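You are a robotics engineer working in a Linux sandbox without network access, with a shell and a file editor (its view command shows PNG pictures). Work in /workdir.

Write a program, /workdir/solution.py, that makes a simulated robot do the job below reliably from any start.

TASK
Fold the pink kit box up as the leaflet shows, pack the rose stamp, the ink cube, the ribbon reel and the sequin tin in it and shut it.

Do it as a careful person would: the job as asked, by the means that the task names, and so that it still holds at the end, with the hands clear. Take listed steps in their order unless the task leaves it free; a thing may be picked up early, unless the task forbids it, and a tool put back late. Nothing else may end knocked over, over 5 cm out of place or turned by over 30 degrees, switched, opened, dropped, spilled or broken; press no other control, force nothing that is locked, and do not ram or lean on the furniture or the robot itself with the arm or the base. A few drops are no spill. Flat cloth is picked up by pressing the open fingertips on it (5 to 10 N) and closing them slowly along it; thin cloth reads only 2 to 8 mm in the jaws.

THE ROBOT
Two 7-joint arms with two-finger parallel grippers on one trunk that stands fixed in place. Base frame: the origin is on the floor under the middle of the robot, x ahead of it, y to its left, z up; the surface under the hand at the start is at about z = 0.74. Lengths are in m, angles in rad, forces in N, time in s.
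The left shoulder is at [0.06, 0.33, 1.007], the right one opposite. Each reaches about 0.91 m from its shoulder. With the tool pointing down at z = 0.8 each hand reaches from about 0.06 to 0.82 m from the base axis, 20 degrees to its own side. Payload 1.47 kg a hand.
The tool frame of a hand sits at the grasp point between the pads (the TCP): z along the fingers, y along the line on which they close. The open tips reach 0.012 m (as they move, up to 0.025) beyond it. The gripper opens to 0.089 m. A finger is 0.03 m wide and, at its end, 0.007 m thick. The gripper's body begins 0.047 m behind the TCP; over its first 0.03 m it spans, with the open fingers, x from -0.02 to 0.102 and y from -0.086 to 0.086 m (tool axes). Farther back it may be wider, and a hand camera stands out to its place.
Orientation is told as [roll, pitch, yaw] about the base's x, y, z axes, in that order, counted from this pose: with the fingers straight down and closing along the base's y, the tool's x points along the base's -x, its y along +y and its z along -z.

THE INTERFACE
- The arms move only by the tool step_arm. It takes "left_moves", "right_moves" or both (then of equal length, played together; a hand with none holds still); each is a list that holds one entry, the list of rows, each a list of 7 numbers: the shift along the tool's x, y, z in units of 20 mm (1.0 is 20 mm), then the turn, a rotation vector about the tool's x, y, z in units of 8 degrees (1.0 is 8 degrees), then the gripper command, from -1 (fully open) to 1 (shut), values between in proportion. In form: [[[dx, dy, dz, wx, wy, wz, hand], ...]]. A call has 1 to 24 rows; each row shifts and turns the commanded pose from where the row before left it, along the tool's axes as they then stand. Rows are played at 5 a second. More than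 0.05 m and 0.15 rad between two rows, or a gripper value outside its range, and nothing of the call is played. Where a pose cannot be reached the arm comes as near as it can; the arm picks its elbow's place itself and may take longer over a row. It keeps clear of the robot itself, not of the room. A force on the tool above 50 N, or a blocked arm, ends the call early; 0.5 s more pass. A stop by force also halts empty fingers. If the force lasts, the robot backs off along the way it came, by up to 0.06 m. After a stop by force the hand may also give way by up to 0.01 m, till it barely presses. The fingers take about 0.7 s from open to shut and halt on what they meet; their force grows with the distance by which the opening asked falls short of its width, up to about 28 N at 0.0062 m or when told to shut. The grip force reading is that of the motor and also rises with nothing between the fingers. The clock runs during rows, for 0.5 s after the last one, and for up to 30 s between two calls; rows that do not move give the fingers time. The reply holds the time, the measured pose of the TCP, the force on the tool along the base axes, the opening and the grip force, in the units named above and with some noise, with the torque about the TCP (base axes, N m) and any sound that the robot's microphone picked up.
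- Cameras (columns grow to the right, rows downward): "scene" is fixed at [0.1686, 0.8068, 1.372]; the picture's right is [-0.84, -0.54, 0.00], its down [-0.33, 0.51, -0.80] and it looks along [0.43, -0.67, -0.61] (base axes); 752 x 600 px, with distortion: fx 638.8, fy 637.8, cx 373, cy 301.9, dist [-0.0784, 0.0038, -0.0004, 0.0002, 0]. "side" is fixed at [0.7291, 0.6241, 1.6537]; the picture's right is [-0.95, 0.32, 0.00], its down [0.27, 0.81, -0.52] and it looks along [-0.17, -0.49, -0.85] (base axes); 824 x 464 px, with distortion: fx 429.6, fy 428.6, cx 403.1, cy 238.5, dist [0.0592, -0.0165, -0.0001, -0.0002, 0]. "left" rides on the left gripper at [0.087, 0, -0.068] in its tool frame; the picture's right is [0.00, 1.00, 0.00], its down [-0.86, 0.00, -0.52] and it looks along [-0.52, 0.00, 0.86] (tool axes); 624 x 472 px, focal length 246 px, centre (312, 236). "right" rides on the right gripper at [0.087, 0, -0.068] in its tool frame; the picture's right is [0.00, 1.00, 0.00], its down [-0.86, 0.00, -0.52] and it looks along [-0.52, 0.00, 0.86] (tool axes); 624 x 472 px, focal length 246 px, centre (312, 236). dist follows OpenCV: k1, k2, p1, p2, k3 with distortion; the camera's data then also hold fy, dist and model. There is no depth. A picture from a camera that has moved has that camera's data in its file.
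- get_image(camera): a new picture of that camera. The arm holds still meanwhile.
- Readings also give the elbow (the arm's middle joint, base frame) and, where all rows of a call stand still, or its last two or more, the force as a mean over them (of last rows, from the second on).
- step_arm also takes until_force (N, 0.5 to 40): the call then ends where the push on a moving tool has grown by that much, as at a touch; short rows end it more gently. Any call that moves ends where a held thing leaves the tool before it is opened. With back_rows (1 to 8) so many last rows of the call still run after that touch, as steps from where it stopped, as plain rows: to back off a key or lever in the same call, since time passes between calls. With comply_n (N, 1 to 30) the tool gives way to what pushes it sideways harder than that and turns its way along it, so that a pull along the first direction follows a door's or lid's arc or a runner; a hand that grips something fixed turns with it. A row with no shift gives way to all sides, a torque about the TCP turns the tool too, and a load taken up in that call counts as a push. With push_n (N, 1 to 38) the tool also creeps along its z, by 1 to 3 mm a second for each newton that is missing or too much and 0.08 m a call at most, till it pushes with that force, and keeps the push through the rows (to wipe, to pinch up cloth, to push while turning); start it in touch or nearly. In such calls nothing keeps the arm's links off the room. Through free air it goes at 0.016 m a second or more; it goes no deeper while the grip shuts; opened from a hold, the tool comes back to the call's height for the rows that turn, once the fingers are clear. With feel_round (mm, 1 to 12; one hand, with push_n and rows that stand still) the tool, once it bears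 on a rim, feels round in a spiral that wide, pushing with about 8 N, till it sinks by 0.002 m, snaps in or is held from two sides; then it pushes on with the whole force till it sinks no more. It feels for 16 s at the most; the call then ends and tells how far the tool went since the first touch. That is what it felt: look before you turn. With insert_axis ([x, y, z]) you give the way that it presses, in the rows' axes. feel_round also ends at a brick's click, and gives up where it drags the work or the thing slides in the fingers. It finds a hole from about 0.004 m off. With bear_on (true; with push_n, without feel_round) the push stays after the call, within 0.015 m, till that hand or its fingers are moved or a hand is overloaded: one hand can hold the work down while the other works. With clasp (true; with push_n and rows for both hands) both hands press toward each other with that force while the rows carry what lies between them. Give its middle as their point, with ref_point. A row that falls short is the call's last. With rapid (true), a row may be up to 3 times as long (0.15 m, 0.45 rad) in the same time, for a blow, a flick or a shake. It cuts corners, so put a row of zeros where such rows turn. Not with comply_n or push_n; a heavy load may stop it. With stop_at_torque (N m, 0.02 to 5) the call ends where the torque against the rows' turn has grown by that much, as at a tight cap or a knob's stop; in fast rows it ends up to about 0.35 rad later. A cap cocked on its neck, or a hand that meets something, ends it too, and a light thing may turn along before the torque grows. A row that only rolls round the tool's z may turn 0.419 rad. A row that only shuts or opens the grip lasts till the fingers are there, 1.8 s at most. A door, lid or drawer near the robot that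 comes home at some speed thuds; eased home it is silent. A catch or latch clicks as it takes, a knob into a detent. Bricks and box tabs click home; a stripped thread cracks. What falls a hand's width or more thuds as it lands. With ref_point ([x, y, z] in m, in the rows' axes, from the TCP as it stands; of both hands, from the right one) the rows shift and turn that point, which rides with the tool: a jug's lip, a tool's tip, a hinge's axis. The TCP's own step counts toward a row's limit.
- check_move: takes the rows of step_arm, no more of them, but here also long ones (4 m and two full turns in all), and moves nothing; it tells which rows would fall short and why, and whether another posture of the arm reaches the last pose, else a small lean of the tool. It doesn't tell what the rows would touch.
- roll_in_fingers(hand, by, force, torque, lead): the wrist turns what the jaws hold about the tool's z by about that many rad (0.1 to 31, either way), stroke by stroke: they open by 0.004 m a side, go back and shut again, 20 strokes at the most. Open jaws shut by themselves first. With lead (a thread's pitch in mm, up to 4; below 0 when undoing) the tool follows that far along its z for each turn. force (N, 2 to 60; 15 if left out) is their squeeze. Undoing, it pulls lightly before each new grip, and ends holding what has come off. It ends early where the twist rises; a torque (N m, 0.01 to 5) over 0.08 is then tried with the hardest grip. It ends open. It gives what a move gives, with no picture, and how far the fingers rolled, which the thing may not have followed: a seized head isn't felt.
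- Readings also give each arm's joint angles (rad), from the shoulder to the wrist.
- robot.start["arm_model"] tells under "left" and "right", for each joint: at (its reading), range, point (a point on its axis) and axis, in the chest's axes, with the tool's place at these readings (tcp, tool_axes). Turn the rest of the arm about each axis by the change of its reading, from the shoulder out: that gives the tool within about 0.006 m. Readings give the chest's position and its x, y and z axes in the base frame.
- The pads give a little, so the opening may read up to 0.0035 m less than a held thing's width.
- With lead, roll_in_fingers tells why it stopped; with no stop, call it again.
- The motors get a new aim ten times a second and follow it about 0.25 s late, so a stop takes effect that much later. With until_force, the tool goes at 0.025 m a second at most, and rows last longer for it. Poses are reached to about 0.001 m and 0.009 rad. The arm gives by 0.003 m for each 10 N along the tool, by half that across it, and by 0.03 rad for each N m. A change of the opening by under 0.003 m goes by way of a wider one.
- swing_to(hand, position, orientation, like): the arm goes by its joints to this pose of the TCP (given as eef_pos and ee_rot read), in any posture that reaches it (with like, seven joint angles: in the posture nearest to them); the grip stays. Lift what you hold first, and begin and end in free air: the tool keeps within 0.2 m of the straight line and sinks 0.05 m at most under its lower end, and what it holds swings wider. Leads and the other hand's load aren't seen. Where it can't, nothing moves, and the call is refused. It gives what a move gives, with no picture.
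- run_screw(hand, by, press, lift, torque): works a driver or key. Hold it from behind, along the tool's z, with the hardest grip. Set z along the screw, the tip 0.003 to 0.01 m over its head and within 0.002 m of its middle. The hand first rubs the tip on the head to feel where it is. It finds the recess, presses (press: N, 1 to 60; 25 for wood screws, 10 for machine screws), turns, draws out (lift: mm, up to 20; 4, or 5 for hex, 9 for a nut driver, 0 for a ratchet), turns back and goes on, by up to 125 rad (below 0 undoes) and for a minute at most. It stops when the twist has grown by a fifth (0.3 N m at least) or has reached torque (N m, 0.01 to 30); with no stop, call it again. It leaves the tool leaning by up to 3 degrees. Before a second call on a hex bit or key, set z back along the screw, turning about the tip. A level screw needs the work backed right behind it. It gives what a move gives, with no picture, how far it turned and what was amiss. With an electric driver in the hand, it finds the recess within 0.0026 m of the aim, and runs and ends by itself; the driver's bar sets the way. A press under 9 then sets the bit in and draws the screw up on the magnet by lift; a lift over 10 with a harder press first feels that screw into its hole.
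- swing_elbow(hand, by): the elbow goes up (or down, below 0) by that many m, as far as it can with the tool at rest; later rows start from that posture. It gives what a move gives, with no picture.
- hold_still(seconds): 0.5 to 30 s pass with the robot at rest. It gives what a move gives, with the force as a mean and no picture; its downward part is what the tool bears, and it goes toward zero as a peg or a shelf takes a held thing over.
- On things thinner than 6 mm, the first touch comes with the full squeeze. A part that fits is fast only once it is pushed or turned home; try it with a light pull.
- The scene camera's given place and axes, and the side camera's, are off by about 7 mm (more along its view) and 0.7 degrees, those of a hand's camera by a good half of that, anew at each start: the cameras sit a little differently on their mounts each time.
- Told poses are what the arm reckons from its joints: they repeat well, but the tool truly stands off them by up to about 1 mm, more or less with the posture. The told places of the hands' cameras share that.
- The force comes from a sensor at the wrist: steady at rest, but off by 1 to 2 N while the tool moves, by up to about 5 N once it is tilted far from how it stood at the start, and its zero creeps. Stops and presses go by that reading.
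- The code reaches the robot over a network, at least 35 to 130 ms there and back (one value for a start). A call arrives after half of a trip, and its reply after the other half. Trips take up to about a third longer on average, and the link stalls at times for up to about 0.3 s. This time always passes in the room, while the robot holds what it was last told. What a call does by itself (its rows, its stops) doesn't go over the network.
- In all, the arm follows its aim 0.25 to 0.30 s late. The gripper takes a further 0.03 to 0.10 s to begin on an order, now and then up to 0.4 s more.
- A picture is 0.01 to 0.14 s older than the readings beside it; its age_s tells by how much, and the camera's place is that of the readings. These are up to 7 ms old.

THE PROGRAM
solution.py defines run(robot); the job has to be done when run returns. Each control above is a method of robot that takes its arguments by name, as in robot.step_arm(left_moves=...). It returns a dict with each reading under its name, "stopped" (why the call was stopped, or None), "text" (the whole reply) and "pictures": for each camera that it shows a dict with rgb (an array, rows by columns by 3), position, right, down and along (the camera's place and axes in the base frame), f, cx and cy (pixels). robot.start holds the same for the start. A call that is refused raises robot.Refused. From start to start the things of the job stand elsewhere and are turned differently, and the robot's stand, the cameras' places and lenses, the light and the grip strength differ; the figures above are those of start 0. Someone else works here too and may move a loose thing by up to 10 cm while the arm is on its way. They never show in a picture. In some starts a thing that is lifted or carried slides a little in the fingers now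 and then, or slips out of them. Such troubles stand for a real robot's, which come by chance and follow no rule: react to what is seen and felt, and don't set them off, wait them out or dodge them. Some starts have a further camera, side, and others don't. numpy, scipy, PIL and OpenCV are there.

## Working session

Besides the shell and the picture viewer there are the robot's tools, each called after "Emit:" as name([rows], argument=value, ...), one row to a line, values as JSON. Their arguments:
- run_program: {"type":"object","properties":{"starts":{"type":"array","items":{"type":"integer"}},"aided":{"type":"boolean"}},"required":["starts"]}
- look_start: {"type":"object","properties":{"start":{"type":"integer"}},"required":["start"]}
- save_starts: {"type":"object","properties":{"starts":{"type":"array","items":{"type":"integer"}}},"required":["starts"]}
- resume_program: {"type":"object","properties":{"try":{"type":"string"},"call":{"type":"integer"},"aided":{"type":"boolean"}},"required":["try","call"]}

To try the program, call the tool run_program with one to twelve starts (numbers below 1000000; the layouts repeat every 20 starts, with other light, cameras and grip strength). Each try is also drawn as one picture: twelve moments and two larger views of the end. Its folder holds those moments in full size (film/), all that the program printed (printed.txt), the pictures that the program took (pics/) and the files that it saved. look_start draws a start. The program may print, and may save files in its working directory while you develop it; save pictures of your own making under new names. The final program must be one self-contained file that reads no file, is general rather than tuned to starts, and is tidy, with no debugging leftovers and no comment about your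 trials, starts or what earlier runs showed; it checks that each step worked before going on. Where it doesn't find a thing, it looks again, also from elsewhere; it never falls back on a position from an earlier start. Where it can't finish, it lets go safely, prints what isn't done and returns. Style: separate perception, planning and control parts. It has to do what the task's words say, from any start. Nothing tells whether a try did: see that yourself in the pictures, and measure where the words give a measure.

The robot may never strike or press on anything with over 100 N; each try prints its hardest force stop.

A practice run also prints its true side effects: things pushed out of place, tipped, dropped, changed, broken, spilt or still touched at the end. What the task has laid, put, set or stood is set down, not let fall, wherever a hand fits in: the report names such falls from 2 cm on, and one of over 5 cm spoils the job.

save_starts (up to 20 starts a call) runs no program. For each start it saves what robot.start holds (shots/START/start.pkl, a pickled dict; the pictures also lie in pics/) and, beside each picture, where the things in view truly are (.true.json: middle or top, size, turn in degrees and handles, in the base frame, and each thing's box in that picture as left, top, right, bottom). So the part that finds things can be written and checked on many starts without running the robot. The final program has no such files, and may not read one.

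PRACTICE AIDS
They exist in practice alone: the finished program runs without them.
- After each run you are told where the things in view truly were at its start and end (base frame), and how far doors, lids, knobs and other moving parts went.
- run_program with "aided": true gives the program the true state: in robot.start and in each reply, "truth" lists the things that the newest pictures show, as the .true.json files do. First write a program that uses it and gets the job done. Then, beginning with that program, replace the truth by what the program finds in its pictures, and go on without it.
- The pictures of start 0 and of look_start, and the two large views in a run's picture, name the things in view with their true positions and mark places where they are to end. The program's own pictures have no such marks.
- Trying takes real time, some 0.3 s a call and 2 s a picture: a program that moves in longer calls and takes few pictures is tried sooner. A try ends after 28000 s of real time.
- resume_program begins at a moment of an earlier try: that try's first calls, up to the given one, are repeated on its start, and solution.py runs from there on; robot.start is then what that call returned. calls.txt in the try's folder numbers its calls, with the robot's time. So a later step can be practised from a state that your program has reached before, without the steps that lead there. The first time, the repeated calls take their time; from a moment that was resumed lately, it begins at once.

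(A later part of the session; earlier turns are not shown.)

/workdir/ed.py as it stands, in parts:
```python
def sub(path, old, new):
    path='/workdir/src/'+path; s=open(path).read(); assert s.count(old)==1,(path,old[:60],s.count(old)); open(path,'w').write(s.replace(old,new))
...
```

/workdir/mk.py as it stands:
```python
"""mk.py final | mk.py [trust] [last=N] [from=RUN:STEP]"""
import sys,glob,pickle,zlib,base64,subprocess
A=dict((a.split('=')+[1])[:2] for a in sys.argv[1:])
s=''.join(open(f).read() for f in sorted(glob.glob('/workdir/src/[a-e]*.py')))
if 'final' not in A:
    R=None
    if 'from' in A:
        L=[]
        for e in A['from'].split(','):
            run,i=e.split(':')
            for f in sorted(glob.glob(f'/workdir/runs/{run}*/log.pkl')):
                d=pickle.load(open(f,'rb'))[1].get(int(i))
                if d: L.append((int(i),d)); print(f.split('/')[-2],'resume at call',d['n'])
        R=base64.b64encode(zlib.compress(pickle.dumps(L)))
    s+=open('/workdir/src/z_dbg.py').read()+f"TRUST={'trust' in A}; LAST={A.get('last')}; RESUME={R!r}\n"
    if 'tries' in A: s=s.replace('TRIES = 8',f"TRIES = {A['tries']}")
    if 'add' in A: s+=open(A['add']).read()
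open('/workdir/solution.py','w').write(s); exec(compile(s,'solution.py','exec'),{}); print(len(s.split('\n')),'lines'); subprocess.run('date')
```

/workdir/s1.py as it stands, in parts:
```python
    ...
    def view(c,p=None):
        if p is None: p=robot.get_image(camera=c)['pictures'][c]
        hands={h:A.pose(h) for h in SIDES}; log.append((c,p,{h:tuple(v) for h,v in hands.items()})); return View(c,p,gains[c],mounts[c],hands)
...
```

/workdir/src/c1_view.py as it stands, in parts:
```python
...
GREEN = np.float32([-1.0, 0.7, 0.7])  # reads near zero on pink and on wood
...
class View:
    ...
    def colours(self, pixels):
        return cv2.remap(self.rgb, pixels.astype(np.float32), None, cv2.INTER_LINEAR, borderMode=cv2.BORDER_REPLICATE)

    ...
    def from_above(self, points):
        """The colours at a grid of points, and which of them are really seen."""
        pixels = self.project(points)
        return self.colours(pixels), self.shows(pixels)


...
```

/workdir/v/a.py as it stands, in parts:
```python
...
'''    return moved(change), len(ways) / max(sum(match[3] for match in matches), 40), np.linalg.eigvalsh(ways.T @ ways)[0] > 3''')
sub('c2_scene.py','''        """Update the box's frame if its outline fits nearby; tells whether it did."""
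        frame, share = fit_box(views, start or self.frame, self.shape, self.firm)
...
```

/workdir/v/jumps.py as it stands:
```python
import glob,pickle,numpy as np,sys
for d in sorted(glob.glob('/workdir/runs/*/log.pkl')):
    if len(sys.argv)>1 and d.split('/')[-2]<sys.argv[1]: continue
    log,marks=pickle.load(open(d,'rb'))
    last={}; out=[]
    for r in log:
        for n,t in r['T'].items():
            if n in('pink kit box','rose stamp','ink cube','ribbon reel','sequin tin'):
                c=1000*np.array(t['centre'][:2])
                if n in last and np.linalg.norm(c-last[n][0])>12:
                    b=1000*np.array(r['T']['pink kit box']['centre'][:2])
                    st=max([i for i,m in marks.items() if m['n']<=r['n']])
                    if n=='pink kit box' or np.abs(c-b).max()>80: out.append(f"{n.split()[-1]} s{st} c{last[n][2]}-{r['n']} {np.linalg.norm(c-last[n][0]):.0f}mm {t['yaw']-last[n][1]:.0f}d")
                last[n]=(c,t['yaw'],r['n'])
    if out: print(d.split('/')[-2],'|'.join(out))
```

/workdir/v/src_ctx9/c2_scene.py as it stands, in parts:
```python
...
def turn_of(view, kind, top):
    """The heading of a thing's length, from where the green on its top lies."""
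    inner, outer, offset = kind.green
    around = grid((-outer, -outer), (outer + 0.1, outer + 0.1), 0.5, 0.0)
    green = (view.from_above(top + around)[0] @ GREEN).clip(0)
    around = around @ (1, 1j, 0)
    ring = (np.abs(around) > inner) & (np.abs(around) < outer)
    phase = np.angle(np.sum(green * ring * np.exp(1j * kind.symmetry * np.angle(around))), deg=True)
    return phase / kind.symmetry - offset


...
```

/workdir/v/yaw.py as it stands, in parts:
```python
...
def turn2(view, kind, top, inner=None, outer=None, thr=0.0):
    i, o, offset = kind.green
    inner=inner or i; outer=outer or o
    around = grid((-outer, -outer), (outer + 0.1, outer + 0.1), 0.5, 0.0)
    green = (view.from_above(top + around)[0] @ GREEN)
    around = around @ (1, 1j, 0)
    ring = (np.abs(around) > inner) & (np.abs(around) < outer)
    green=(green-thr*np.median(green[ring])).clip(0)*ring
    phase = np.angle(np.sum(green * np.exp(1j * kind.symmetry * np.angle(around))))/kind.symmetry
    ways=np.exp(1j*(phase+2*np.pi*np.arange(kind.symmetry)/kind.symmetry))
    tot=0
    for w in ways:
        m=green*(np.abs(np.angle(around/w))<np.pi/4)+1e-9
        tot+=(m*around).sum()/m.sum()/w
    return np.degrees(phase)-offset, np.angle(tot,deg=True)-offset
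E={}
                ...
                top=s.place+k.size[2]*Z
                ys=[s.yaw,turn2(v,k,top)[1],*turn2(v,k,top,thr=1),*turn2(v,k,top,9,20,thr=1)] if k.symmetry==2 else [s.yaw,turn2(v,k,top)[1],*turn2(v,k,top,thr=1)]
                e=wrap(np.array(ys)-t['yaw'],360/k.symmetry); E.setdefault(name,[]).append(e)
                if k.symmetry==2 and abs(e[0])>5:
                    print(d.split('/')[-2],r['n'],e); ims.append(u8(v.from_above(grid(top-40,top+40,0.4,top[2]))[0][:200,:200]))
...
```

View /workdir/v/a.png

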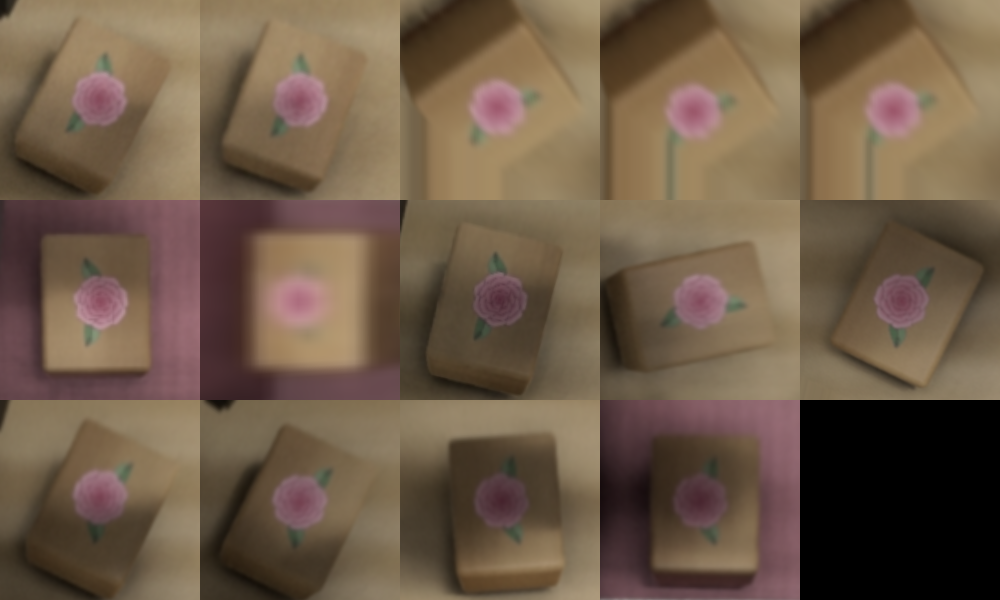

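```bash
cd /workdir && sed -i 's/np.angle(tot,deg=True)-offset/np.angle(tot,deg=True)+np.degrees(phase)-offset/; s/    green = (view.from_above(top + around)\[0\] @ GREEN)/    col=view.from_above(top + around)[0]; green=col@GREEN\/col.mean(-1)/; s/ys=\[s.yaw,turn2(v,k,top)\[1\]/ys=[s.yaw,*turn2(v,k,top)/; s/else \[s.yaw,turn2(v,k,top)\[1\]/else [s.yaw,*turn2(v,k,top)/; s/if k.symmetry==2 and abs(e\[0\])>5/if np.abs(e[1:3]).max()>4/' v/yaw.py && ./py v/yaw.py
```

```text
057_start63 355 [43.55 -4.07 -2.42 -2.45  0.44]
057_start69 31 [10.18  5.7  -5.81  6.96 -4.87 -0.94 -5.74]
057_start69 47 [ 8.52  5.4  -5.75  7.14 -4.72  0.57 -4.46]
059_start64 455 [3.3  6.45 6.11 6.9  6.67]
059_start88 411 [8.53 4.13 1.17 5.52 0.97 6.19 1.52]
059_start88 495 [9.64 8.02 7.93 5.89 9.36]
rose stamp 76 mean [0.82 0.46 0.19 0.68 0.51 0.26 0.36] sd [3.78 1.65 1.53 2.01 1.21 1.72 1.24] max [10.18  5.7   5.81  7.14  4.87  6.19  5.74]
ink cube 91 mean [ 0.53 -0.02 -0.02 -0.06  0.02] sd [4.73 1.47 1.41 1.39 1.41] max [43.55  8.02  7.93  6.9   9.36]
```

```bash
cd /workdir && cat > e1.py <<'E'
from ed import *
sub('c2_scene.py','''    green = (view.from_above(top + around)[0] @ GREEN).clip(0)
''','''    colours = view.from_above(top + around)[0]
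    green = (colours @ GREEN).clip(0) / colours.mean(axis=-1)
''')
E
./py e1.py
grep -n "seat_tabs\|ELBOW_DRIFT =\|SLANTS =\|len(ways) > 27\|colours @ GREEN" src/*.py; ./py mk.py tries=3
```

```text
src/c1_view.py:183:    fixed = len(ways) > 27 and np.linalg.eigvalsh(ways.T @ ways)[0] > 3
src/c2_scene.py:59:    green = (colours @ GREEN).clip(0) / colours.mean(axis=-1)
src/c3_plan.py:354:SLANTS = (-8, -12, -16)
src/d_arms.py:7:ELBOW_DRIFT = 24.0  # mm a row, at most
src/e_job.py:274:    def seat_tabs(self, hand, slant):
src/e_job.py:289:                self.seat_tabs(hand, slant)
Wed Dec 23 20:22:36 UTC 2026
1748 lines
```

Emit:
run_program(starts=[100,102,105,106,107,111,112,115,116,118,119], aided=true)

```text
start 100: the program ran to its end; ended at 1008 s after 579 calls; force stops 0; side effects: none; picture: runs/063_start100/film.png
truly, at the start (base frame, m): pink kit box middle [0.524, 0.054, 0.741], turned -1.0 degrees; rose stamp middle [0.633, -0.256, 0.751], turned -27.0 degrees; pink kit box inside top [0.524, 0.056, 0.743], turned -1.0 degrees; ink cube middle [0.712, 0.473, 0.75], turned -23.0 degrees; ribbon reel middle [0.706, -0.349, 0.75], turned 157.0 degrees; sequin tin middle [0.699, 0.368, 0.751], turned -4.0 degrees; pink kit box lid flap middle [0.529, 0.383, 0.741], turned to 0.0 degrees (shut 90.0, open 0.0); pink kit box left front ear middle [0.412, -0.059, 0.741], turned to -0.0 degrees (shut 90.0, open 0.0); pink kit box inner wall middle [0.521, -0.118, 0.741], turned to -0.0 degrees (shut 90.0, open 0.0); pink kit box lid middle [0.527, 0.278, 0.741], turned to 0.0 degrees (shut 90.0, open 0.0); pink kit box wall top middle [0.521, -0.09, 0.741], turned to -0.0 degrees (shut 90.0, open 0.0); pink kit box front wall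 middle [0.522, -0.061, 0.741], turned to -0.0 degrees (shut 90.0, open 0.0); pink kit box right lid wing middle [0.627, 0.28, 0.741], turned to 0.0 degrees (shut 90.0, open 0.0); pink kit box left lid wing middle [0.428, 0.283, 0.741], turned to 0.0 degrees (shut 90.0, open 0.0); pink kit box back wall middle [0.526, 0.169, 0.741], turned to -0.0 degrees (shut 90.0, open 0.0); pink kit box left side middle [0.414, 0.056, 0.741], turned to -0.0 degrees (shut 90.0, open 0.0)
truly, at the end (base frame, m): pink kit box middle [0.493, -0.014, 0.741], turned 0.0 degrees; rose stamp middle [0.526, -0.046, 0.754], turned 0.0 degrees; pink kit box inside top [0.493, -0.012, 0.743], turned 0.0 degrees; ink cube middle [0.453, 0.019, 0.753], turned -90.0 degrees; ribbon reel middle [0.455, -0.042, 0.753], turned 156.0 degrees; sequin tin middle [0.528, 0.018, 0.754], turned -49.0 degrees; pink kit box wall top middle [0.493, -0.1, 0.793], turned to 82.7 degrees (shut 90.0, open 0.0); pink kit box front wall middle [0.493, -0.103, 0.767], turned to 89.5 degrees (shut 90.0, open 0.0); pink kit box lid flap middle [0.493, -0.092, 0.772], turned to 88.9 degrees (shut 90.0, open 0.0); pink kit box inner wall middle [0.493, -0.096, 0.768], turned to 96.7 degrees (shut 90.0, open 0.0); pink kit box right front ear middle [0.548, -0.1, 0.767], turned to 89.6 degrees (shut 90.0, open 0.0); pink kit box left front ear middle [0.438, -0.1, 0.767], turned to 89.6 degrees (shut 90.0, open 0.0); pink kit box back wall middle [0.494, 0.076, 0.767], turned to 88.9 degrees (shut 90.0, open 0.0); pink kit box right back ear middle [0.55, 0.072, 0.767], turned to 89.5 degrees (shut 90.0, open 0.0); pink kit box left back ear middle [0.438, 0.072, 0.767], turned to 89.5 degrees (shut 90.0, open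 0.0); pink kit box lid middle [0.494, -0.008, 0.793], turned to 90.8 degrees (shut 90.0, open 0.0)
truly, parts that move: pink kit box lid flap turns from 90 (shut) to 0 (open) degrees: 0 at the start, 0 to 118.7 on the way, 88.9 at the end; pink kit box left front ear turns from 90 (shut) to 0 (open) degrees: -0 at the start, -26.9 to 160 on the way, 89.6 at the end; pink kit box inner wall turns from 90 (shut) to 0 (open) degrees: -0 at the start, -0 to 100.2 on the way, 96.7 at the end; pink kit box lid turns from 90 (shut) to 0 (open) degrees: 0 at the start, -0.4 to 90.8 on the way, 90.8 at the end; pink kit box wall top turns from 90 (shut) to 0 (open) degrees: -0 at the start, -0.9 to 94.9 on the way, 82.7 at the end; pink kit box front wall turns from 90 (shut) to 0 (open) degrees: -0 at the start, -0.1 to 90.9 on the way, 89.5 at the end; pink kit box right lid wing turns from 90 (shut) to 0 (open) degrees: 0 at the start, 0 to 158.9 on the way, 95.1 at the end; pink kit box left lid wing turns from 90 (shut) to 0 (open) degrees: 0 at the start, 0 to 149.7 on the way, 89.4 at the end
579 DONE t 1008

start 102: the program ran to its end; ended at 499 s after 275 calls; force stops 0; side effects: none; picture: runs/063_start102/film.png
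truly, at the start (base frame, m): pink kit box middle [0.489, -0.114, 0.741], turned -11.0 degrees; rose stamp middle [0.367, -0.418, 0.751], turned -129.0 degrees; pink kit box inside top [0.489, -0.113, 0.743], turned -11.0 degrees; ink cube middle [0.622, 0.267, 0.75], turned -94.0 degrees; ribbon reel middle [0.7, -0.311, 0.75], turned 133.0 degrees; sequin tin middle [0.45, 0.303, 0.751], turned 160.0 degrees; pink kit box left lid wing middle [0.433, 0.128, 0.741], turned to 0.0 degrees (shut 90.0, open 0.0); pink kit box left back ear middle [0.402, 0.018, 0.741], turned to 0.0 degrees (shut 90.0, open 0.0); pink kit box left front ear middle [0.36, -0.207, 0.741], turned to -0.0 degrees (shut 90.0, open 0.0); pink kit box front wall middle [0.468, -0.227, 0.741], turned to -0.0 degrees (shut 90.0, open 0.0); pink kit box wall top middle [0.462, -0.256, 0.741], turned to -0.0 degrees (shut 90.0, open 0.0); pink kit box inner wall middle [0.457, -0.284, 0.741], turned to -0.0 degrees (shut 90.0, open 0.0); pink kit box lid middle [0.53, 0.106, 0.741], turned to 0.0 degrees (shut 90.0, open 0.0); pink kit box left side middle [0.381, -0.094, 0.741], turned to 0.0 degrees (shut 90.0, open 0.0); pink kit box back wall middle [0.51, -0.002, 0.741], turned to -0.0 degrees (shut 90.0, open 0.0); pink kit box lid flap middle [0.55, 0.209, 0.741], turned to 0.0 degrees (shut 90.0, open 0.0)
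truly, at the end (base frame, m): pink kit box middle [0.383, -0.074, 0.741], turned -7.0 degrees; rose stamp middle [0.367, -0.418, 0.751], turned -129.0 degrees; pink kit box inside top [0.383, -0.072, 0.743], turned -7.0 degrees; ink cube middle [0.622, 0.267, 0.75], turned -94.0 degrees; ribbon reel middle [0.7, -0.311, 0.75], turned 133.0 degrees; sequin tin middle [0.451, 0.343, 0.751], turned 160.0 degrees; pink kit box left back ear middle [0.339, 0.019, 0.767], turned to 86.5 degrees (shut 90.0, open 0.0); pink kit box right back ear middle [0.45, 0.007, 0.768], turned to 83.8 degrees (shut 90.0, open 0.0); pink kit box left front ear middle [0.297, -0.177, 0.767], turned to 23.6 degrees (shut 90.0, open 0.0); pink kit box left side middle [0.299, -0.064, 0.767], turned to 90.6 degrees (shut 90.0, open 0.0); pink kit box back wall middle [0.397, 0.04, 0.742], turned to 0.2 degrees (shut 90.0, open 0.0); pink kit box right side middle [0.467, -0.085, 0.767], turned to 87.5 degrees (shut 90.0, open 0.0); pink kit box wall top middle [0.365, -0.217, 0.742], turned to -0.7 degrees (shut 90.0, open 0.0); pink kit box inner wall middle [0.361, -0.245, 0.742], turned to 0.6 degrees (shut 90.0, open 0.0); pink kit box front wall middle [0.368, -0.188, 0.742], turned to 0.2 degrees (shut 90.0, open 0.0); pink kit box lid middle [0.41, 0.148, 0.742], turned to -0.2 degrees (shut 90.0, open 0.0)
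truly, parts that move: pink kit box left lid wing turns from 90 (shut) to 0 (open) degrees: 0 at the start, 0 to 0 on the way, 0 at the end; pink kit box left back ear turns from 90 (shut) to 0 (open) degrees: 0 at the start, -46 to 158.8 on the way, 86.5 at the end; pink kit box left front ear turns from 90 (shut) to 0 (open) degrees: -0 at the start, -46.1 to 23.6 on the way, 23.6 at the end; pink kit box front wall turns from 90 (shut) to 0 (open) degrees: -0 at the start, -0.1 to 0.6 on the way, 0.2 at the end; pink kit box wall top turns from 90 (shut) to 0 (open) degrees: -0 at the start, -0.9 to -0 on the way, -0.7 at the end; pink kit box inner wall turns from 90 (shut) to 0 (open) degrees: -0 at the start, -0 to 1 on the way, 0.6 at the end; pink kit box lid turns from 90 (shut) to 0 (open) degrees: 0 at the start, -0.4 to 0 on the way, -0.2 at the end; pink kit box left side turns from 90 (shut) to 0 (open) degrees: 0 at the start, 0 to 151.1 on the way, 90.6 at the end
189 Could not fold the near front ear in: a pose was out of reach
234 Could not fold the near front ear in: the near front ear is bent by only 24 degrees
272 Could not fold the near front ear in: a pose was out of reach
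275 GAVE UP fold the near front ear in

start 105: the program ran to its end; ended at 1082 s after 591 calls; force stops 0; side effects: none; picture: runs/063_start105/film.png
truly, at the start (base frame, m): pink kit box middle [0.435, -0.121, 0.741], turned -25.0 degrees; rose stamp middle [0.609, -0.454, 0.751], turned 131.0 degrees; pink kit box inside top [0.435, -0.119, 0.743], turned -25.0 degrees; ink cube middle [0.354, 0.136, 0.75], turned 129.0 degrees; ribbon reel middle [0.752, -0.273, 0.75], turned -61.0 degrees; sequin tin middle [0.516, 0.325, 0.751], turned -57.0 degrees; pink kit box left lid wing middle [0.439, 0.128, 0.741], turned to 0.0 degrees (shut 90.0, open 0.0); pink kit box lid middle [0.528, 0.083, 0.741], turned to 0.0 degrees (shut 90.0, open 0.0); pink kit box right front ear middle [0.487, -0.271, 0.741], turned to -0.0 degrees (shut 90.0, open 0.0); pink kit box left back ear middle [0.383, 0.029, 0.741], turned to 0.0 degrees (shut 90.0, open 0.0); pink kit box lid flap middle [0.571, 0.179, 0.741], turned to 0.0 degrees (shut 90.0, open 0.0); pink kit box front wall middle [0.387, -0.225, 0.741], turned to -0.0 degrees (shut 90.0, open 0.0); pink kit box wall top middle [0.375, -0.251, 0.741], turned to -0.0 degrees (shut 90.0, open 0.0); pink kit box back wall middle [0.482, -0.016, 0.741], turned to -0.0 degrees (shut 90.0, open 0.0); pink kit box inner wall middle [0.363, -0.277, 0.741], turned to 0.0 degrees (shut 90.0, open 0.0); pink kit box right side middle [0.534, -0.166, 0.741], turned to 0.0 degrees (shut 90.0, open 0.0)
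truly, at the end (base frame, m): pink kit box middle [0.394, -0.082, 0.741], turned 0.0 degrees; rose stamp middle [0.429, -0.112, 0.754], turned -180.0 degrees; pink kit box inside top [0.394, -0.081, 0.743], turned 0.0 degrees; ink cube middle [0.354, -0.044, 0.753], turned 89.0 degrees; ribbon reel middle [0.354, -0.107, 0.753], turned -61.0 degrees; sequin tin middle [0.429, -0.049, 0.754], turned -57.0 degrees; pink kit box wall top middle [0.394, -0.168, 0.793], turned to 87.3 degrees (shut 90.0, open 0.0); pink kit box front wall middle [0.394, -0.172, 0.767], turned to 89.4 degrees (shut 90.0, open 0.0); pink kit box lid flap middle [0.394, -0.16, 0.772], turned to 87.3 degrees (shut 90.0, open 0.0); pink kit box inner wall middle [0.394, -0.164, 0.768], turned to 91.8 degrees (shut 90.0, open 0.0); pink kit box right front ear middle [0.449, -0.168, 0.767], turned to 89.6 degrees (shut 90.0, open 0.0); pink kit box left front ear middle [0.339, -0.168, 0.767], turned to 89.6 degrees (shut 90.0, open 0.0); wild rose die middle [0.454, 0.543, 0.776], turned -65.0 degrees; pink kit box lid middle [0.394, -0.075, 0.793], turned to 92.4 degrees (shut 90.0, open 0.0); pink kit box right lid wing middle [0.473, -0.079, 0.773], turned to 93.1 degrees (shut 90.0, open 0.0); pink kit box right side middle [0.479, -0.082, 0.767], turned to 89.3 degrees (shut 90.0, open 0.0)
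truly, parts that move: pink kit box left lid wing turns from 90 (shut) to 0 (open) degrees: 0 at the start, 0 to 155.3 on the way, 92.8 at the end; pink kit box lid turns from 90 (shut) to 0 (open) degrees: 0 at the start, -0.5 to 92.4 on the way, 92.4 at the end; pink kit box right front ear turns from 90 (shut) to 0 (open) degrees: -0 at the start, -28.8 to 157.6 on the way, 89.6 at the end; pink kit box left back ear turns from 90 (shut) to 0 (open) degrees: 0 at the start, -43.2 to 158.3 on the way, 89.4 at the end; pink kit box lid flap turns from 90 (shut) to 0 (open) degrees: 0 at the start, 0 to 117.9 on the way, 87.3 at the end; pink kit box front wall turns from 90 (shut) to 0 (open) degrees: -0 at the start, -0.1 to 90.6 on the way, 89.4 at the end; pink kit box wall top turns from 90 (shut) to 0 (open) degrees: -0 at the start, -0.8 to 96.3 on the way, 87.3 at the end; pink kit box back wall turns from 90 (shut) to 0 (open) degrees: -0 at the start, -0.2 to 90.5 on the way, 87.5 at the end
197 Could not fold the near front ear in: the near front ear is bent by only 2 degrees
441 Could not pack the ink cube: stopped in row 14 (left hand): the held thing left the tool; the commanded pose is now the measured one
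591 DONE t 1082

start 106: the program ran to its end; ended at 974 s after 561 calls; force stops 0; side effects: none; picture: runs/063_start106/film.png
truly, at the start (base frame, m): pink kit box middle [0.549, -0.084, 0.741], turned 15.0 degrees; rose stamp middle [0.443, -0.316, 0.751], turned 130.0 degrees; pink kit box inside top [0.549, -0.082, 0.743], turned 15.0 degrees; ink cube middle [0.606, 0.311, 0.75], turned -13.0 degrees; ribbon reel middle [0.774, -0.345, 0.75], turned 152.0 degrees; sequin tin middle [0.542, 0.454, 0.751], turned 177.0 degrees; pink kit box lid middle [0.491, 0.132, 0.741], turned to 0.0 degrees (shut 90.0, open 0.0); pink kit box left lid wing middle [0.394, 0.11, 0.741], turned to 0.0 degrees (shut 90.0, open 0.0); pink kit box lid flap middle [0.463, 0.234, 0.741], turned to 0.0 degrees (shut 90.0, open 0.0); pink kit box left front ear middle [0.473, -0.224, 0.741], turned to -0.0 degrees (shut 90.0, open 0.0); pink kit box right lid wing middle [0.586, 0.162, 0.741], turned to 0.0 degrees (shut 90.0, open 0.0); pink kit box left side middle [0.443, -0.113, 0.741], turned to 0.0 degrees (shut 90.0, open 0.0); pink kit box back wall middle [0.519, 0.027, 0.741], turned to -0.0 degrees (shut 90.0, open 0.0); pink kit box left back ear middle [0.414, -0.002, 0.741], turned to 0.0 degrees (shut 90.0, open 0.0); pink kit box front wall middle [0.579, -0.195, 0.741], turned to -0.0 degrees (shut 90.0, open 0.0); pink kit box wall top middle [0.586, -0.223, 0.741], turned to -0.0 degrees (shut 90.0, open 0.0)
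truly, at the end (base frame, m): pink kit box middle [0.44, -0.087, 0.741], turned 0.0 degrees; rose stamp middle [0.473, -0.116, 0.754], turned -180.0 degrees; pink kit box inside top [0.44, -0.085, 0.743], turned 0.0 degrees; ink cube middle [0.397, -0.051, 0.753], turned -89.0 degrees; sequin tin middle [0.474, -0.054, 0.754], turned 177.0 degrees; pink kit box wall top middle [0.441, -0.173, 0.793], turned to 84.8 degrees (shut 90.0, open 0.0); pink kit box front wall middle [0.441, -0.176, 0.767], turned to 89.5 degrees (shut 90.0, open 0.0); pink kit box lid flap middle [0.441, -0.165, 0.772], turned to 89.2 degrees (shut 90.0, open 0.0); pink kit box inner wall middle [0.441, -0.169, 0.768], turned to 94.4 degrees (shut 90.0, open 0.0); pink kit box right front ear middle [0.496, -0.172, 0.767], turned to 89.6 degrees (shut 90.0, open 0.0); pink kit box left front ear middle [0.386, -0.173, 0.767], turned to 89.6 degrees (shut 90.0, open 0.0); pink kit box lid middle [0.44, -0.081, 0.793], turned to 90.7 degrees (shut 90.0, open 0.0); pink kit box right lid wing middle [0.519, -0.084, 0.773], turned to 92.6 degrees (shut 90.0, open 0.0); pink kit box left lid wing middle [0.362, -0.085, 0.773], turned to 93.0 degrees (shut 90.0, open 0.0); pink kit box right side middle [0.525, -0.086, 0.767], turned to 89.2 degrees (shut 90.0, open 0.0); pink kit box left side middle [0.356, -0.087, 0.767], turned to 89.2 degrees (shut 90.0, open 0.0)
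truly, parts that move: pink kit box lid turns from 90 (shut) to 0 (open) degrees: 0 at the start, -0.5 to 91.3 on the way, 90.7 at the end; pink kit box left lid wing turns from 90 (shut) to 0 (open) degrees: 0 at the start, 0 to 155.5 on the way, 93 at the end; pink kit box lid flap turns from 90 (shut) to 0 (open) degrees: 0 at the start, 0 to 116.3 on the way, 89.2 at the end; pink kit box left front ear turns from 90 (shut) to 0 (open) degrees: -0 at the start, -26.8 to 159.4 on the way, 89.6 at the end; pink kit box right lid wing turns from 90 (shut) to 0 (open) degrees: 0 at the start, 0 to 154.8 on the way, 92.6 at the end; pink kit box left side turns from 90 (shut) to 0 (open) degrees: 0 at the start, 0 to 145.8 on the way, 89.2 at the end; pink kit box back wall turns from 90 (shut) to 0 (open) degrees: -0 at the start, -0.2 to 90.5 on the way, 89 at the end; pink kit box left back ear turns from 90 (shut) to 0 (open) degrees: 0 at the start, -26.8 to 159.2 on the way, 89.5 at the end
425 Could not pack the ribbon reel: the ribbon reel is not where it was
561 DONE t 974

start 107: the program ran to its end; ended at 1076 s after 614 calls; force stops 0; side effects: none; picture: runs/063_start107/film.png
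truly, at the start (base frame, m): pink kit box middle [0.613, -0.076, 0.741], turned -2.0 degrees; rose stamp middle [0.725, -0.317, 0.751], turned -8.0 degrees; pink kit box inside top [0.613, -0.074, 0.743], turned -2.0 degrees; ink cube middle [0.508, 0.27, 0.75], turned -64.0 degrees; ribbon reel middle [0.803, -0.329, 0.75], turned -83.0 degrees; sequin tin middle [0.756, 0.303, 0.751], turned 128.0 degrees; pink kit box left lid wing middle [0.523, 0.156, 0.741], turned to 0.0 degrees (shut 90.0, open 0.0); pink kit box left back ear middle [0.508, 0.043, 0.741], turned to 0.0 degrees (shut 90.0, open 0.0); pink kit box lid middle [0.622, 0.148, 0.741], turned to 0.0 degrees (shut 90.0, open 0.0); pink kit box left front ear middle [0.499, -0.186, 0.741], turned to -0.0 degrees (shut 90.0, open 0.0); pink kit box lid flap middle [0.627, 0.253, 0.741], turned to 0.0 degrees (shut 90.0, open 0.0); pink kit box back wall middle [0.618, 0.039, 0.741], turned to -0.0 degrees (shut 90.0, open 0.0); pink kit box left side middle [0.503, -0.071, 0.741], turned to 0.0 degrees (shut 90.0, open 0.0); pink kit box inner wall middle [0.606, -0.248, 0.741], turned to -0.0 degrees (shut 90.0, open 0.0); pink kit box wall top middle [0.607, -0.22, 0.741], turned to -0.0 degrees (shut 90.0, open 0.0); pink kit box front wall middle [0.608, -0.191, 0.741], turned to -0.0 degrees (shut 90.0, open 0.0)
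truly, at the end (base frame, m): pink kit box middle [0.545, -0.084, 0.741], turned -1.0 degrees; rose stamp middle [0.577, -0.111, 0.754], turned -1.0 degrees; ink cube middle [0.505, -0.046, 0.753], turned -91.0 degrees; ribbon reel middle [0.507, -0.108, 0.753], turned -84.0 degrees; sequin tin middle [0.755, -0.03, 0.751], turned 82.0 degrees; pink kit box wall top middle [0.544, -0.17, 0.793], turned to 88.0 degrees (shut 90.0, open 0.0); pink kit box front wall middle [0.544, -0.173, 0.767], turned to 89.4 degrees (shut 90.0, open 0.0); pink kit box inner wall middle [0.544, -0.166, 0.768], turned to 91.2 degrees (shut 90.0, open 0.0); pink kit box lid flap middle [0.544, -0.161, 0.77], turned to 86.7 degrees (shut 90.0, open 0.0); pink kit box right front ear middle [0.599, -0.17, 0.767], turned to 89.6 degrees (shut 90.0, open 0.0); pink kit box left front ear middle [0.489, -0.169, 0.767], turned to 89.6 degrees (shut 90.0, open 0.0); pink kit box lid middle [0.545, -0.077, 0.792], turned to 93.0 degrees (shut 90.0, open 0.0); pink kit box right lid wing middle [0.624, -0.081, 0.772], turned to 91.8 degrees (shut 90.0, open 0.0); pink kit box right side middle [0.629, -0.085, 0.767], turned to 89.4 degrees (shut 90.0, open 0.0); pink kit box left lid wing middle [0.465, -0.079, 0.772], turned to 89.1 degrees (shut 90.0, open 0.0); pink kit box left side middle [0.461, -0.083, 0.767], turned to 89.4 degrees (shut 90.0, open 0.0)
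truly, parts that move: pink kit box left lid wing turns from 90 (shut) to 0 (open) degrees: 0 at the start, 0 to 149.2 on the way, 89.1 at the end; pink kit box left back ear turns from 90 (shut) to 0 (open) degrees: 0 at the start, -35.7 to 160.3 on the way, 89.4 at the end; pink kit box lid turns from 90 (shut) to 0 (open) degrees: 0 at the start, -0.4 to 93 on the way, 93 at the end; pink kit box left front ear turns from 90 (shut) to 0 (open) degrees: -0 at the start, -35.7 to 158.5 on the way, 89.6 at the end; pink kit box lid flap turns from 90 (shut) to 0 (open) degrees: 0 at the start, 0 to 116.4 on the way, 86.7 at the end; pink kit box back wall turns from 90 (shut) to 0 (open) degrees: -0 at the start, -0.2 to 90.5 on the way, 87.6 at the end; pink kit box left side turns from 90 (shut) to 0 (open) degrees: 0 at the start, 0 to 148.5 on the way, 89.4 at the end; pink kit box inner wall turns from 90 (shut) to 0 (open) degrees: -0 at the start, -0 to 108.7 on the way, 91.2 at the end
455 Could not pack the ink cube: a pose was out of reach
536 Could not pack the sequin tin: a pose was out of reach
614 DONE t 1076

start 111: the program ran to its end; ended at 951 s after 552 calls; force stops 0; side effects: none; picture: runs/063_start111/film.png
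truly, at the start (base frame, m): pink kit box middle [0.512, -0.18, 0.741], turned 4.0 degrees; rose stamp middle [0.444, -0.434, 0.751], turned 93.0 degrees; pink kit box inside top [0.512, -0.178, 0.743], turned 4.0 degrees; ink cube middle [0.375, 0.199, 0.75], turned 161.0 degrees; ribbon reel middle [0.722, -0.356, 0.75], turned -134.0 degrees; sequin tin middle [0.491, 0.354, 0.751], turned -32.0 degrees; pink kit box left lid wing middle [0.398, 0.041, 0.741], turned to 0.0 degrees (shut 90.0, open 0.0); pink kit box left front ear middle [0.41, -0.302, 0.741], turned to -0.0 degrees (shut 90.0, open 0.0); pink kit box left side middle [0.403, -0.187, 0.741], turned to 0.0 degrees (shut 90.0, open 0.0); pink kit box lid middle [0.498, 0.044, 0.741], turned to 0.0 degrees (shut 90.0, open 0.0); pink kit box lid flap middle [0.491, 0.148, 0.741], turned to 0.0 degrees (shut 90.0, open 0.0); pink kit box left back ear middle [0.395, -0.073, 0.741], turned to 0.0 degrees (shut 90.0, open 0.0); pink kit box front wall middle [0.52, -0.295, 0.741], turned to -0.0 degrees (shut 90.0, open 0.0); pink kit box wall top middle [0.521, -0.323, 0.741], turned to -0.0 degrees (shut 90.0, open 0.0); pink kit box inner wall middle [0.523, -0.352, 0.741], turned to -0.0 degrees (shut 90.0, open 0.0); pink kit box back wall middle [0.505, -0.066, 0.741], turned to -0.0 degrees (shut 90.0, open 0.0)
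truly, at the end (base frame, m): pink kit box middle [0.399, -0.078, 0.741], turned 1.0 degrees; rose stamp middle [0.433, -0.107, 0.754], turned -179.0 degrees; pink kit box inside top [0.399, -0.077, 0.743], turned 1.0 degrees; ink cube middle [0.353, -0.044, 0.753], turned -179.0 degrees; ribbon reel middle [0.359, -0.103, 0.753], turned -133.0 degrees; sequin tin middle [0.434, -0.047, 0.754], turned -30.0 degrees; pink kit box left side middle [0.315, -0.08, 0.767], turned to 89.4 degrees (shut 90.0, open 0.0); pink kit box wall top middle [0.401, -0.164, 0.793], turned to 87.5 degrees (shut 90.0, open 0.0); pink kit box left front ear middle [0.346, -0.165, 0.767], turned to 89.6 degrees (shut 90.0, open 0.0); pink kit box inner wall middle [0.4, -0.161, 0.768], turned to 91.7 degrees (shut 90.0, open 0.0); pink kit box front wall middle [0.401, -0.168, 0.767], turned to 89.4 degrees (shut 90.0, open 0.0); pink kit box lid flap middle [0.396, 0.193, 0.891], turned to 39.2 degrees (shut 90.0, open 0.0); pink kit box left back ear middle [0.342, 0.009, 0.767], turned to 85.1 degrees (shut 90.0, open 0.0); pink kit box right front ear middle [0.456, -0.164, 0.767], turned to 89.6 degrees (shut 90.0, open 0.0); pink kit box right side middle [0.484, -0.077, 0.767], turned to 89.1 degrees (shut 90.0, open 0.0); pink kit box back wall middle [0.398, 0.031, 0.757], turned to 36.4 degrees (shut 90.0, open 0.0)
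truly, parts that move: pink kit box left lid wing turns from 90 (shut) to 0 (open) degrees: 0 at the start, 0 to 155.1 on the way, 92.8 at the end; pink kit box left front ear turns from 90 (shut) to 0 (open) degrees: -0 at the start, -33.7 to 159.1 on the way, 89.6 at the end; pink kit box left side turns from 90 (shut) to 0 (open) degrees: 0 at the start, 0 to 148 on the way, 89.4 at the end; pink kit box lid turns from 90 (shut) to 0 (open) degrees: 0 at the start, -0.5 to 8.5 on the way, -0.5 at the end; pink kit box lid flap turns from 90 (shut) to 0 (open) degrees: 0 at the start, 0 to 110 on the way, 39.2 at the end; pink kit box left back ear turns from 90 (shut) to 0 (open) degrees: 0 at the start, -33.6 to 158.8 on the way, 85.1 at the end; pink kit box front wall turns from 90 (shut) to 0 (open) degrees: -0 at the start, -0.1 to 90.9 on the way, 89.4 at the end; pink kit box wall top turns from 90 (shut) to 0 (open) degrees: -0 at the start, -0.8 to 96.4 on the way, 87.5 at the end
473 Could not see all four things in the box: the sequin tin is not in it
516 Could not see all four things in the box: the sequin tin is not in it
552 Could not see all four things in the box: the sequin tin is not in it
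552 GAVE UP see all four things in the box

start 112: the program ran to its end; ended at 1039 s after 599 calls; force stops 0; side effects: none; picture: runs/063_start112/film.png
truly, at the start (base frame, m): pink kit box middle [0.639, -0.079, 0.741], turned 10.0 degrees; rose stamp middle [0.728, -0.427, 0.751], turned -86.0 degrees; pink kit box inside top [0.639, -0.077, 0.743], turned 10.0 degrees; ink cube middle [0.692, 0.365, 0.75], turned 88.0 degrees; ribbon reel middle [0.549, -0.31, 0.75], turned 59.0 degrees; sequin tin middle [0.617, 0.391, 0.751], turned 91.0 degrees; pink kit box left lid wing middle [0.503, 0.129, 0.741], turned to 0.0 degrees (shut 90.0, open 0.0); pink kit box left back ear middle [0.512, 0.015, 0.741], turned to 0.0 degrees (shut 90.0, open 0.0); pink kit box left front ear middle [0.551, -0.211, 0.741], turned to -0.0 degrees (shut 90.0, open 0.0); pink kit box lid middle [0.602, 0.142, 0.741], turned to 0.0 degrees (shut 90.0, open 0.0); pink kit box lid flap middle [0.584, 0.246, 0.741], turned to 0.0 degrees (shut 90.0, open 0.0); pink kit box back wall middle [0.62, 0.034, 0.741], turned to -0.0 degrees (shut 90.0, open 0.0); pink kit box left side middle [0.531, -0.097, 0.741], turned to 0.0 degrees (shut 90.0, open 0.0); pink kit box front wall middle [0.659, -0.192, 0.741], turned to -0.0 degrees (shut 90.0, open 0.0); pink kit box wall top middle [0.663, -0.221, 0.741], turned to -0.0 degrees (shut 90.0, open 0.0); pink kit box inner wall middle [0.668, -0.249, 0.741], turned to -0.0 degrees (shut 90.0, open 0.0)
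truly, at the end (base frame, m): pink kit box middle [0.544, -0.082, 0.741], turned -1.0 degrees; rose stamp middle [0.576, -0.112, 0.754], turned -1.0 degrees; ink cube middle [0.502, -0.044, 0.753], turned 89.0 degrees; sequin tin middle [0.58, -0.048, 0.754], turned 91.0 degrees; pink kit box wall top middle [0.543, -0.168, 0.793], turned to 87.2 degrees (shut 90.0, open 0.0); pink kit box front wall middle [0.543, -0.172, 0.767], turned to 89.4 degrees (shut 90.0, open 0.0); pink kit box lid flap middle [0.543, -0.161, 0.772], turned to 88.6 degrees (shut 90.0, open 0.0); pink kit box inner wall middle [0.543, -0.165, 0.768], turned to 92.0 degrees (shut 90.0, open 0.0); pink kit box right front ear middle [0.598, -0.169, 0.767], turned to 89.6 degrees (shut 90.0, open 0.0); pink kit box left front ear middle [0.488, -0.167, 0.767], turned to 89.6 degrees (shut 90.0, open 0.0); pink kit box lid middle [0.545, -0.076, 0.793], turned to 91.2 degrees (shut 90.0, open 0.0); pink kit box right lid wing middle [0.624, -0.081, 0.773], turned to 90.7 degrees (shut 90.0, open 0.0); pink kit box right side middle [0.629, -0.084, 0.767], turned to 89.2 degrees (shut 90.0, open 0.0); pink kit box left lid wing middle [0.464, -0.078, 0.773], turned to 88.1 degrees (shut 90.0, open 0.0); pink kit box left side middle [0.46, -0.081, 0.767], turned to 89.5 degrees (shut 90.0, open 0.0); wild rose die middle [0.604, 0.593, 0.776], turned -65.0 degrees
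truly, parts that move: pink kit box left lid wing turns from 90 (shut) to 0 (open) degrees: 0 at the start, 0 to 147.6 on the way, 88.1 at the end; pink kit box left back ear turns from 90 (shut) to 0 (open) degrees: 0 at the start, -27.9 to 160.2 on the way, 89.5 at the end; pink kit box left front ear turns from 90 (shut) to 0 (open) degrees: -0 at the start, -27.9 to 159.3 on the way, 89.6 at the end; pink kit box lid turns from 90 (shut) to 0 (open) degrees: 0 at the start, -0.5 to 91.2 on the way, 91.2 at the end; pink kit box lid flap turns from 90 (shut) to 0 (open) degrees: 0 at the start, 0 to 117.7 on the way, 88.6 at the end; pink kit box back wall turns from 90 (shut) to 0 (open) degrees: -0 at the start, -0.2 to 90.5 on the way, 88.6 at the end; pink kit box left side turns from 90 (shut) to 0 (open) degrees: 0 at the start, 0 to 146.6 on the way, 89.5 at the end; pink kit box front wall turns from 90 (shut) to 0 (open) degrees: -0 at the start, -0.1 to 91.1 on the way, 89.4 at the end
422 Could not pack the ink cube: a pose was out of reach
504 Could not pack the sequin tin: a pose was out of reach
599 DONE t 1039

start 115: the program ran to its end; ended at 982 s after 587 calls; force stops 0; side effects: none; picture: runs/063_start115/film.png
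truly, at the start (base frame, m): pink kit box middle [0.497, 0.007, 0.741], turned -16.0 degrees; rose stamp middle [0.668, -0.41, 0.751], turned 106.0 degrees; pink kit box inside top [0.498, 0.009, 0.743], turned -16.0 degrees; ink cube middle [0.62, 0.405, 0.75], turned -169.0 degrees; ribbon reel middle [0.455, -0.281, 0.75], turned 141.0 degrees; sequin tin middle [0.562, 0.425, 0.751], turned 178.0 degrees; pink kit box inner wall middle [0.448, -0.158, 0.741], turned to -0.0 degrees (shut 90.0, open 0.0); pink kit box right front ear middle [0.57, -0.134, 0.741], turned to -0.0 degrees (shut 90.0, open 0.0); pink kit box wall top middle [0.456, -0.131, 0.741], turned to -0.0 degrees (shut 90.0, open 0.0); pink kit box front wall middle [0.465, -0.103, 0.741], turned to -0.0 degrees (shut 90.0, open 0.0); pink kit box left back ear middle [0.425, 0.148, 0.741], turned to 0.0 degrees (shut 90.0, open 0.0); pink kit box left lid wing middle [0.467, 0.253, 0.741], turned to 0.0 degrees (shut 90.0, open 0.0); pink kit box left front ear middle [0.36, -0.072, 0.741], turned to -0.0 degrees (shut 90.0, open 0.0); pink kit box back wall middle [0.53, 0.117, 0.741], turned to -0.0 degrees (shut 90.0, open 0.0); pink kit box right side middle [0.602, -0.024, 0.741], turned to 0.0 degrees (shut 90.0, open 0.0); pink kit box lid middle [0.561, 0.222, 0.741], turned to 0.0 degrees (shut 90.0, open 0.0)
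truly, at the end (base frame, m): pink kit box middle [0.449, -0.012, 0.741], turned -1.0 degrees; rose stamp middle [0.48, -0.042, 0.754], turned 179.0 degrees; pink kit box inside top [0.449, -0.01, 0.743], turned -1.0 degrees; ink cube middle [0.407, 0.023, 0.753], turned -180.0 degrees; ribbon reel middle [0.41, -0.038, 0.753], turned 139.0 degrees; sequin tin middle [0.484, 0.021, 0.754], turned 177.0 degrees; pink kit box wall top middle [0.448, -0.098, 0.793], turned to 84.1 degrees (shut 90.0, open 0.0); pink kit box front wall middle [0.448, -0.101, 0.767], turned to 89.5 degrees (shut 90.0, open 0.0); pink kit box inner wall middle [0.448, -0.094, 0.768], turned to 95.2 degrees (shut 90.0, open 0.0); pink kit box lid flap middle [0.448, -0.09, 0.772], turned to 88.9 degrees (shut 90.0, open 0.0); pink kit box right front ear middle [0.503, -0.099, 0.767], turned to 89.6 degrees (shut 90.0, open 0.0); pink kit box left front ear middle [0.393, -0.097, 0.767], turned to 89.6 degrees (shut 90.0, open 0.0); pink kit box back wall middle [0.45, 0.078, 0.767], turned to 88.8 degrees (shut 90.0, open 0.0); pink kit box left back ear middle [0.394, 0.075, 0.767], turned to 89.5 degrees (shut 90.0, open 0.0); pink kit box right back ear middle [0.506, 0.073, 0.767], turned to 89.5 degrees (shut 90.0, open 0.0); pink kit box lid middle [0.449, -0.006, 0.793], turned to 90.9 degrees (shut 90.0, open 0.0)
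truly, parts that move: pink kit box inner wall turns from 90 (shut) to 0 (open) degrees: -0 at the start, -0 to 100.8 on the way, 95.2 at the end; pink kit box right front ear turns from 90 (shut) to 0 (open) degrees: -0 at the start, -26.9 to 158.1 on the way, 89.6 at the end; pink kit box wall top turns from 90 (shut) to 0 (open) degrees: -0 at the start, -0.8 to 97.1 on the way, 84.1 at the end; pink kit box front wall turns from 90 (shut) to 0 (open) degrees: -0 at the start, -0.1 to 91.2 on the way, 89.5 at the end; pink kit box left back ear turns from 90 (shut) to 0 (open) degrees: 0 at the start, -27.9 to 159.2 on the way, 89.5 at the end; pink kit box left lid wing turns from 90 (shut) to 0 (open) degrees: 0 at the start, 0 to 151.3 on the way, 90.4 at the end; pink kit box left front ear turns from 90 (shut) to 0 (open) degrees: -0 at the start, -27.9 to 158.9 on the way, 89.6 at the end; pink kit box back wall turns from 90 (shut) to 0 (open) degrees: -0 at the start, -0.2 to 90.5 on the way, 88.8 at the end
587 DONE t 982

start 116: the program ran to its end; ended at 941 s after 513 calls; force stops 0; side effects: none; picture: runs/063_start116/film.png
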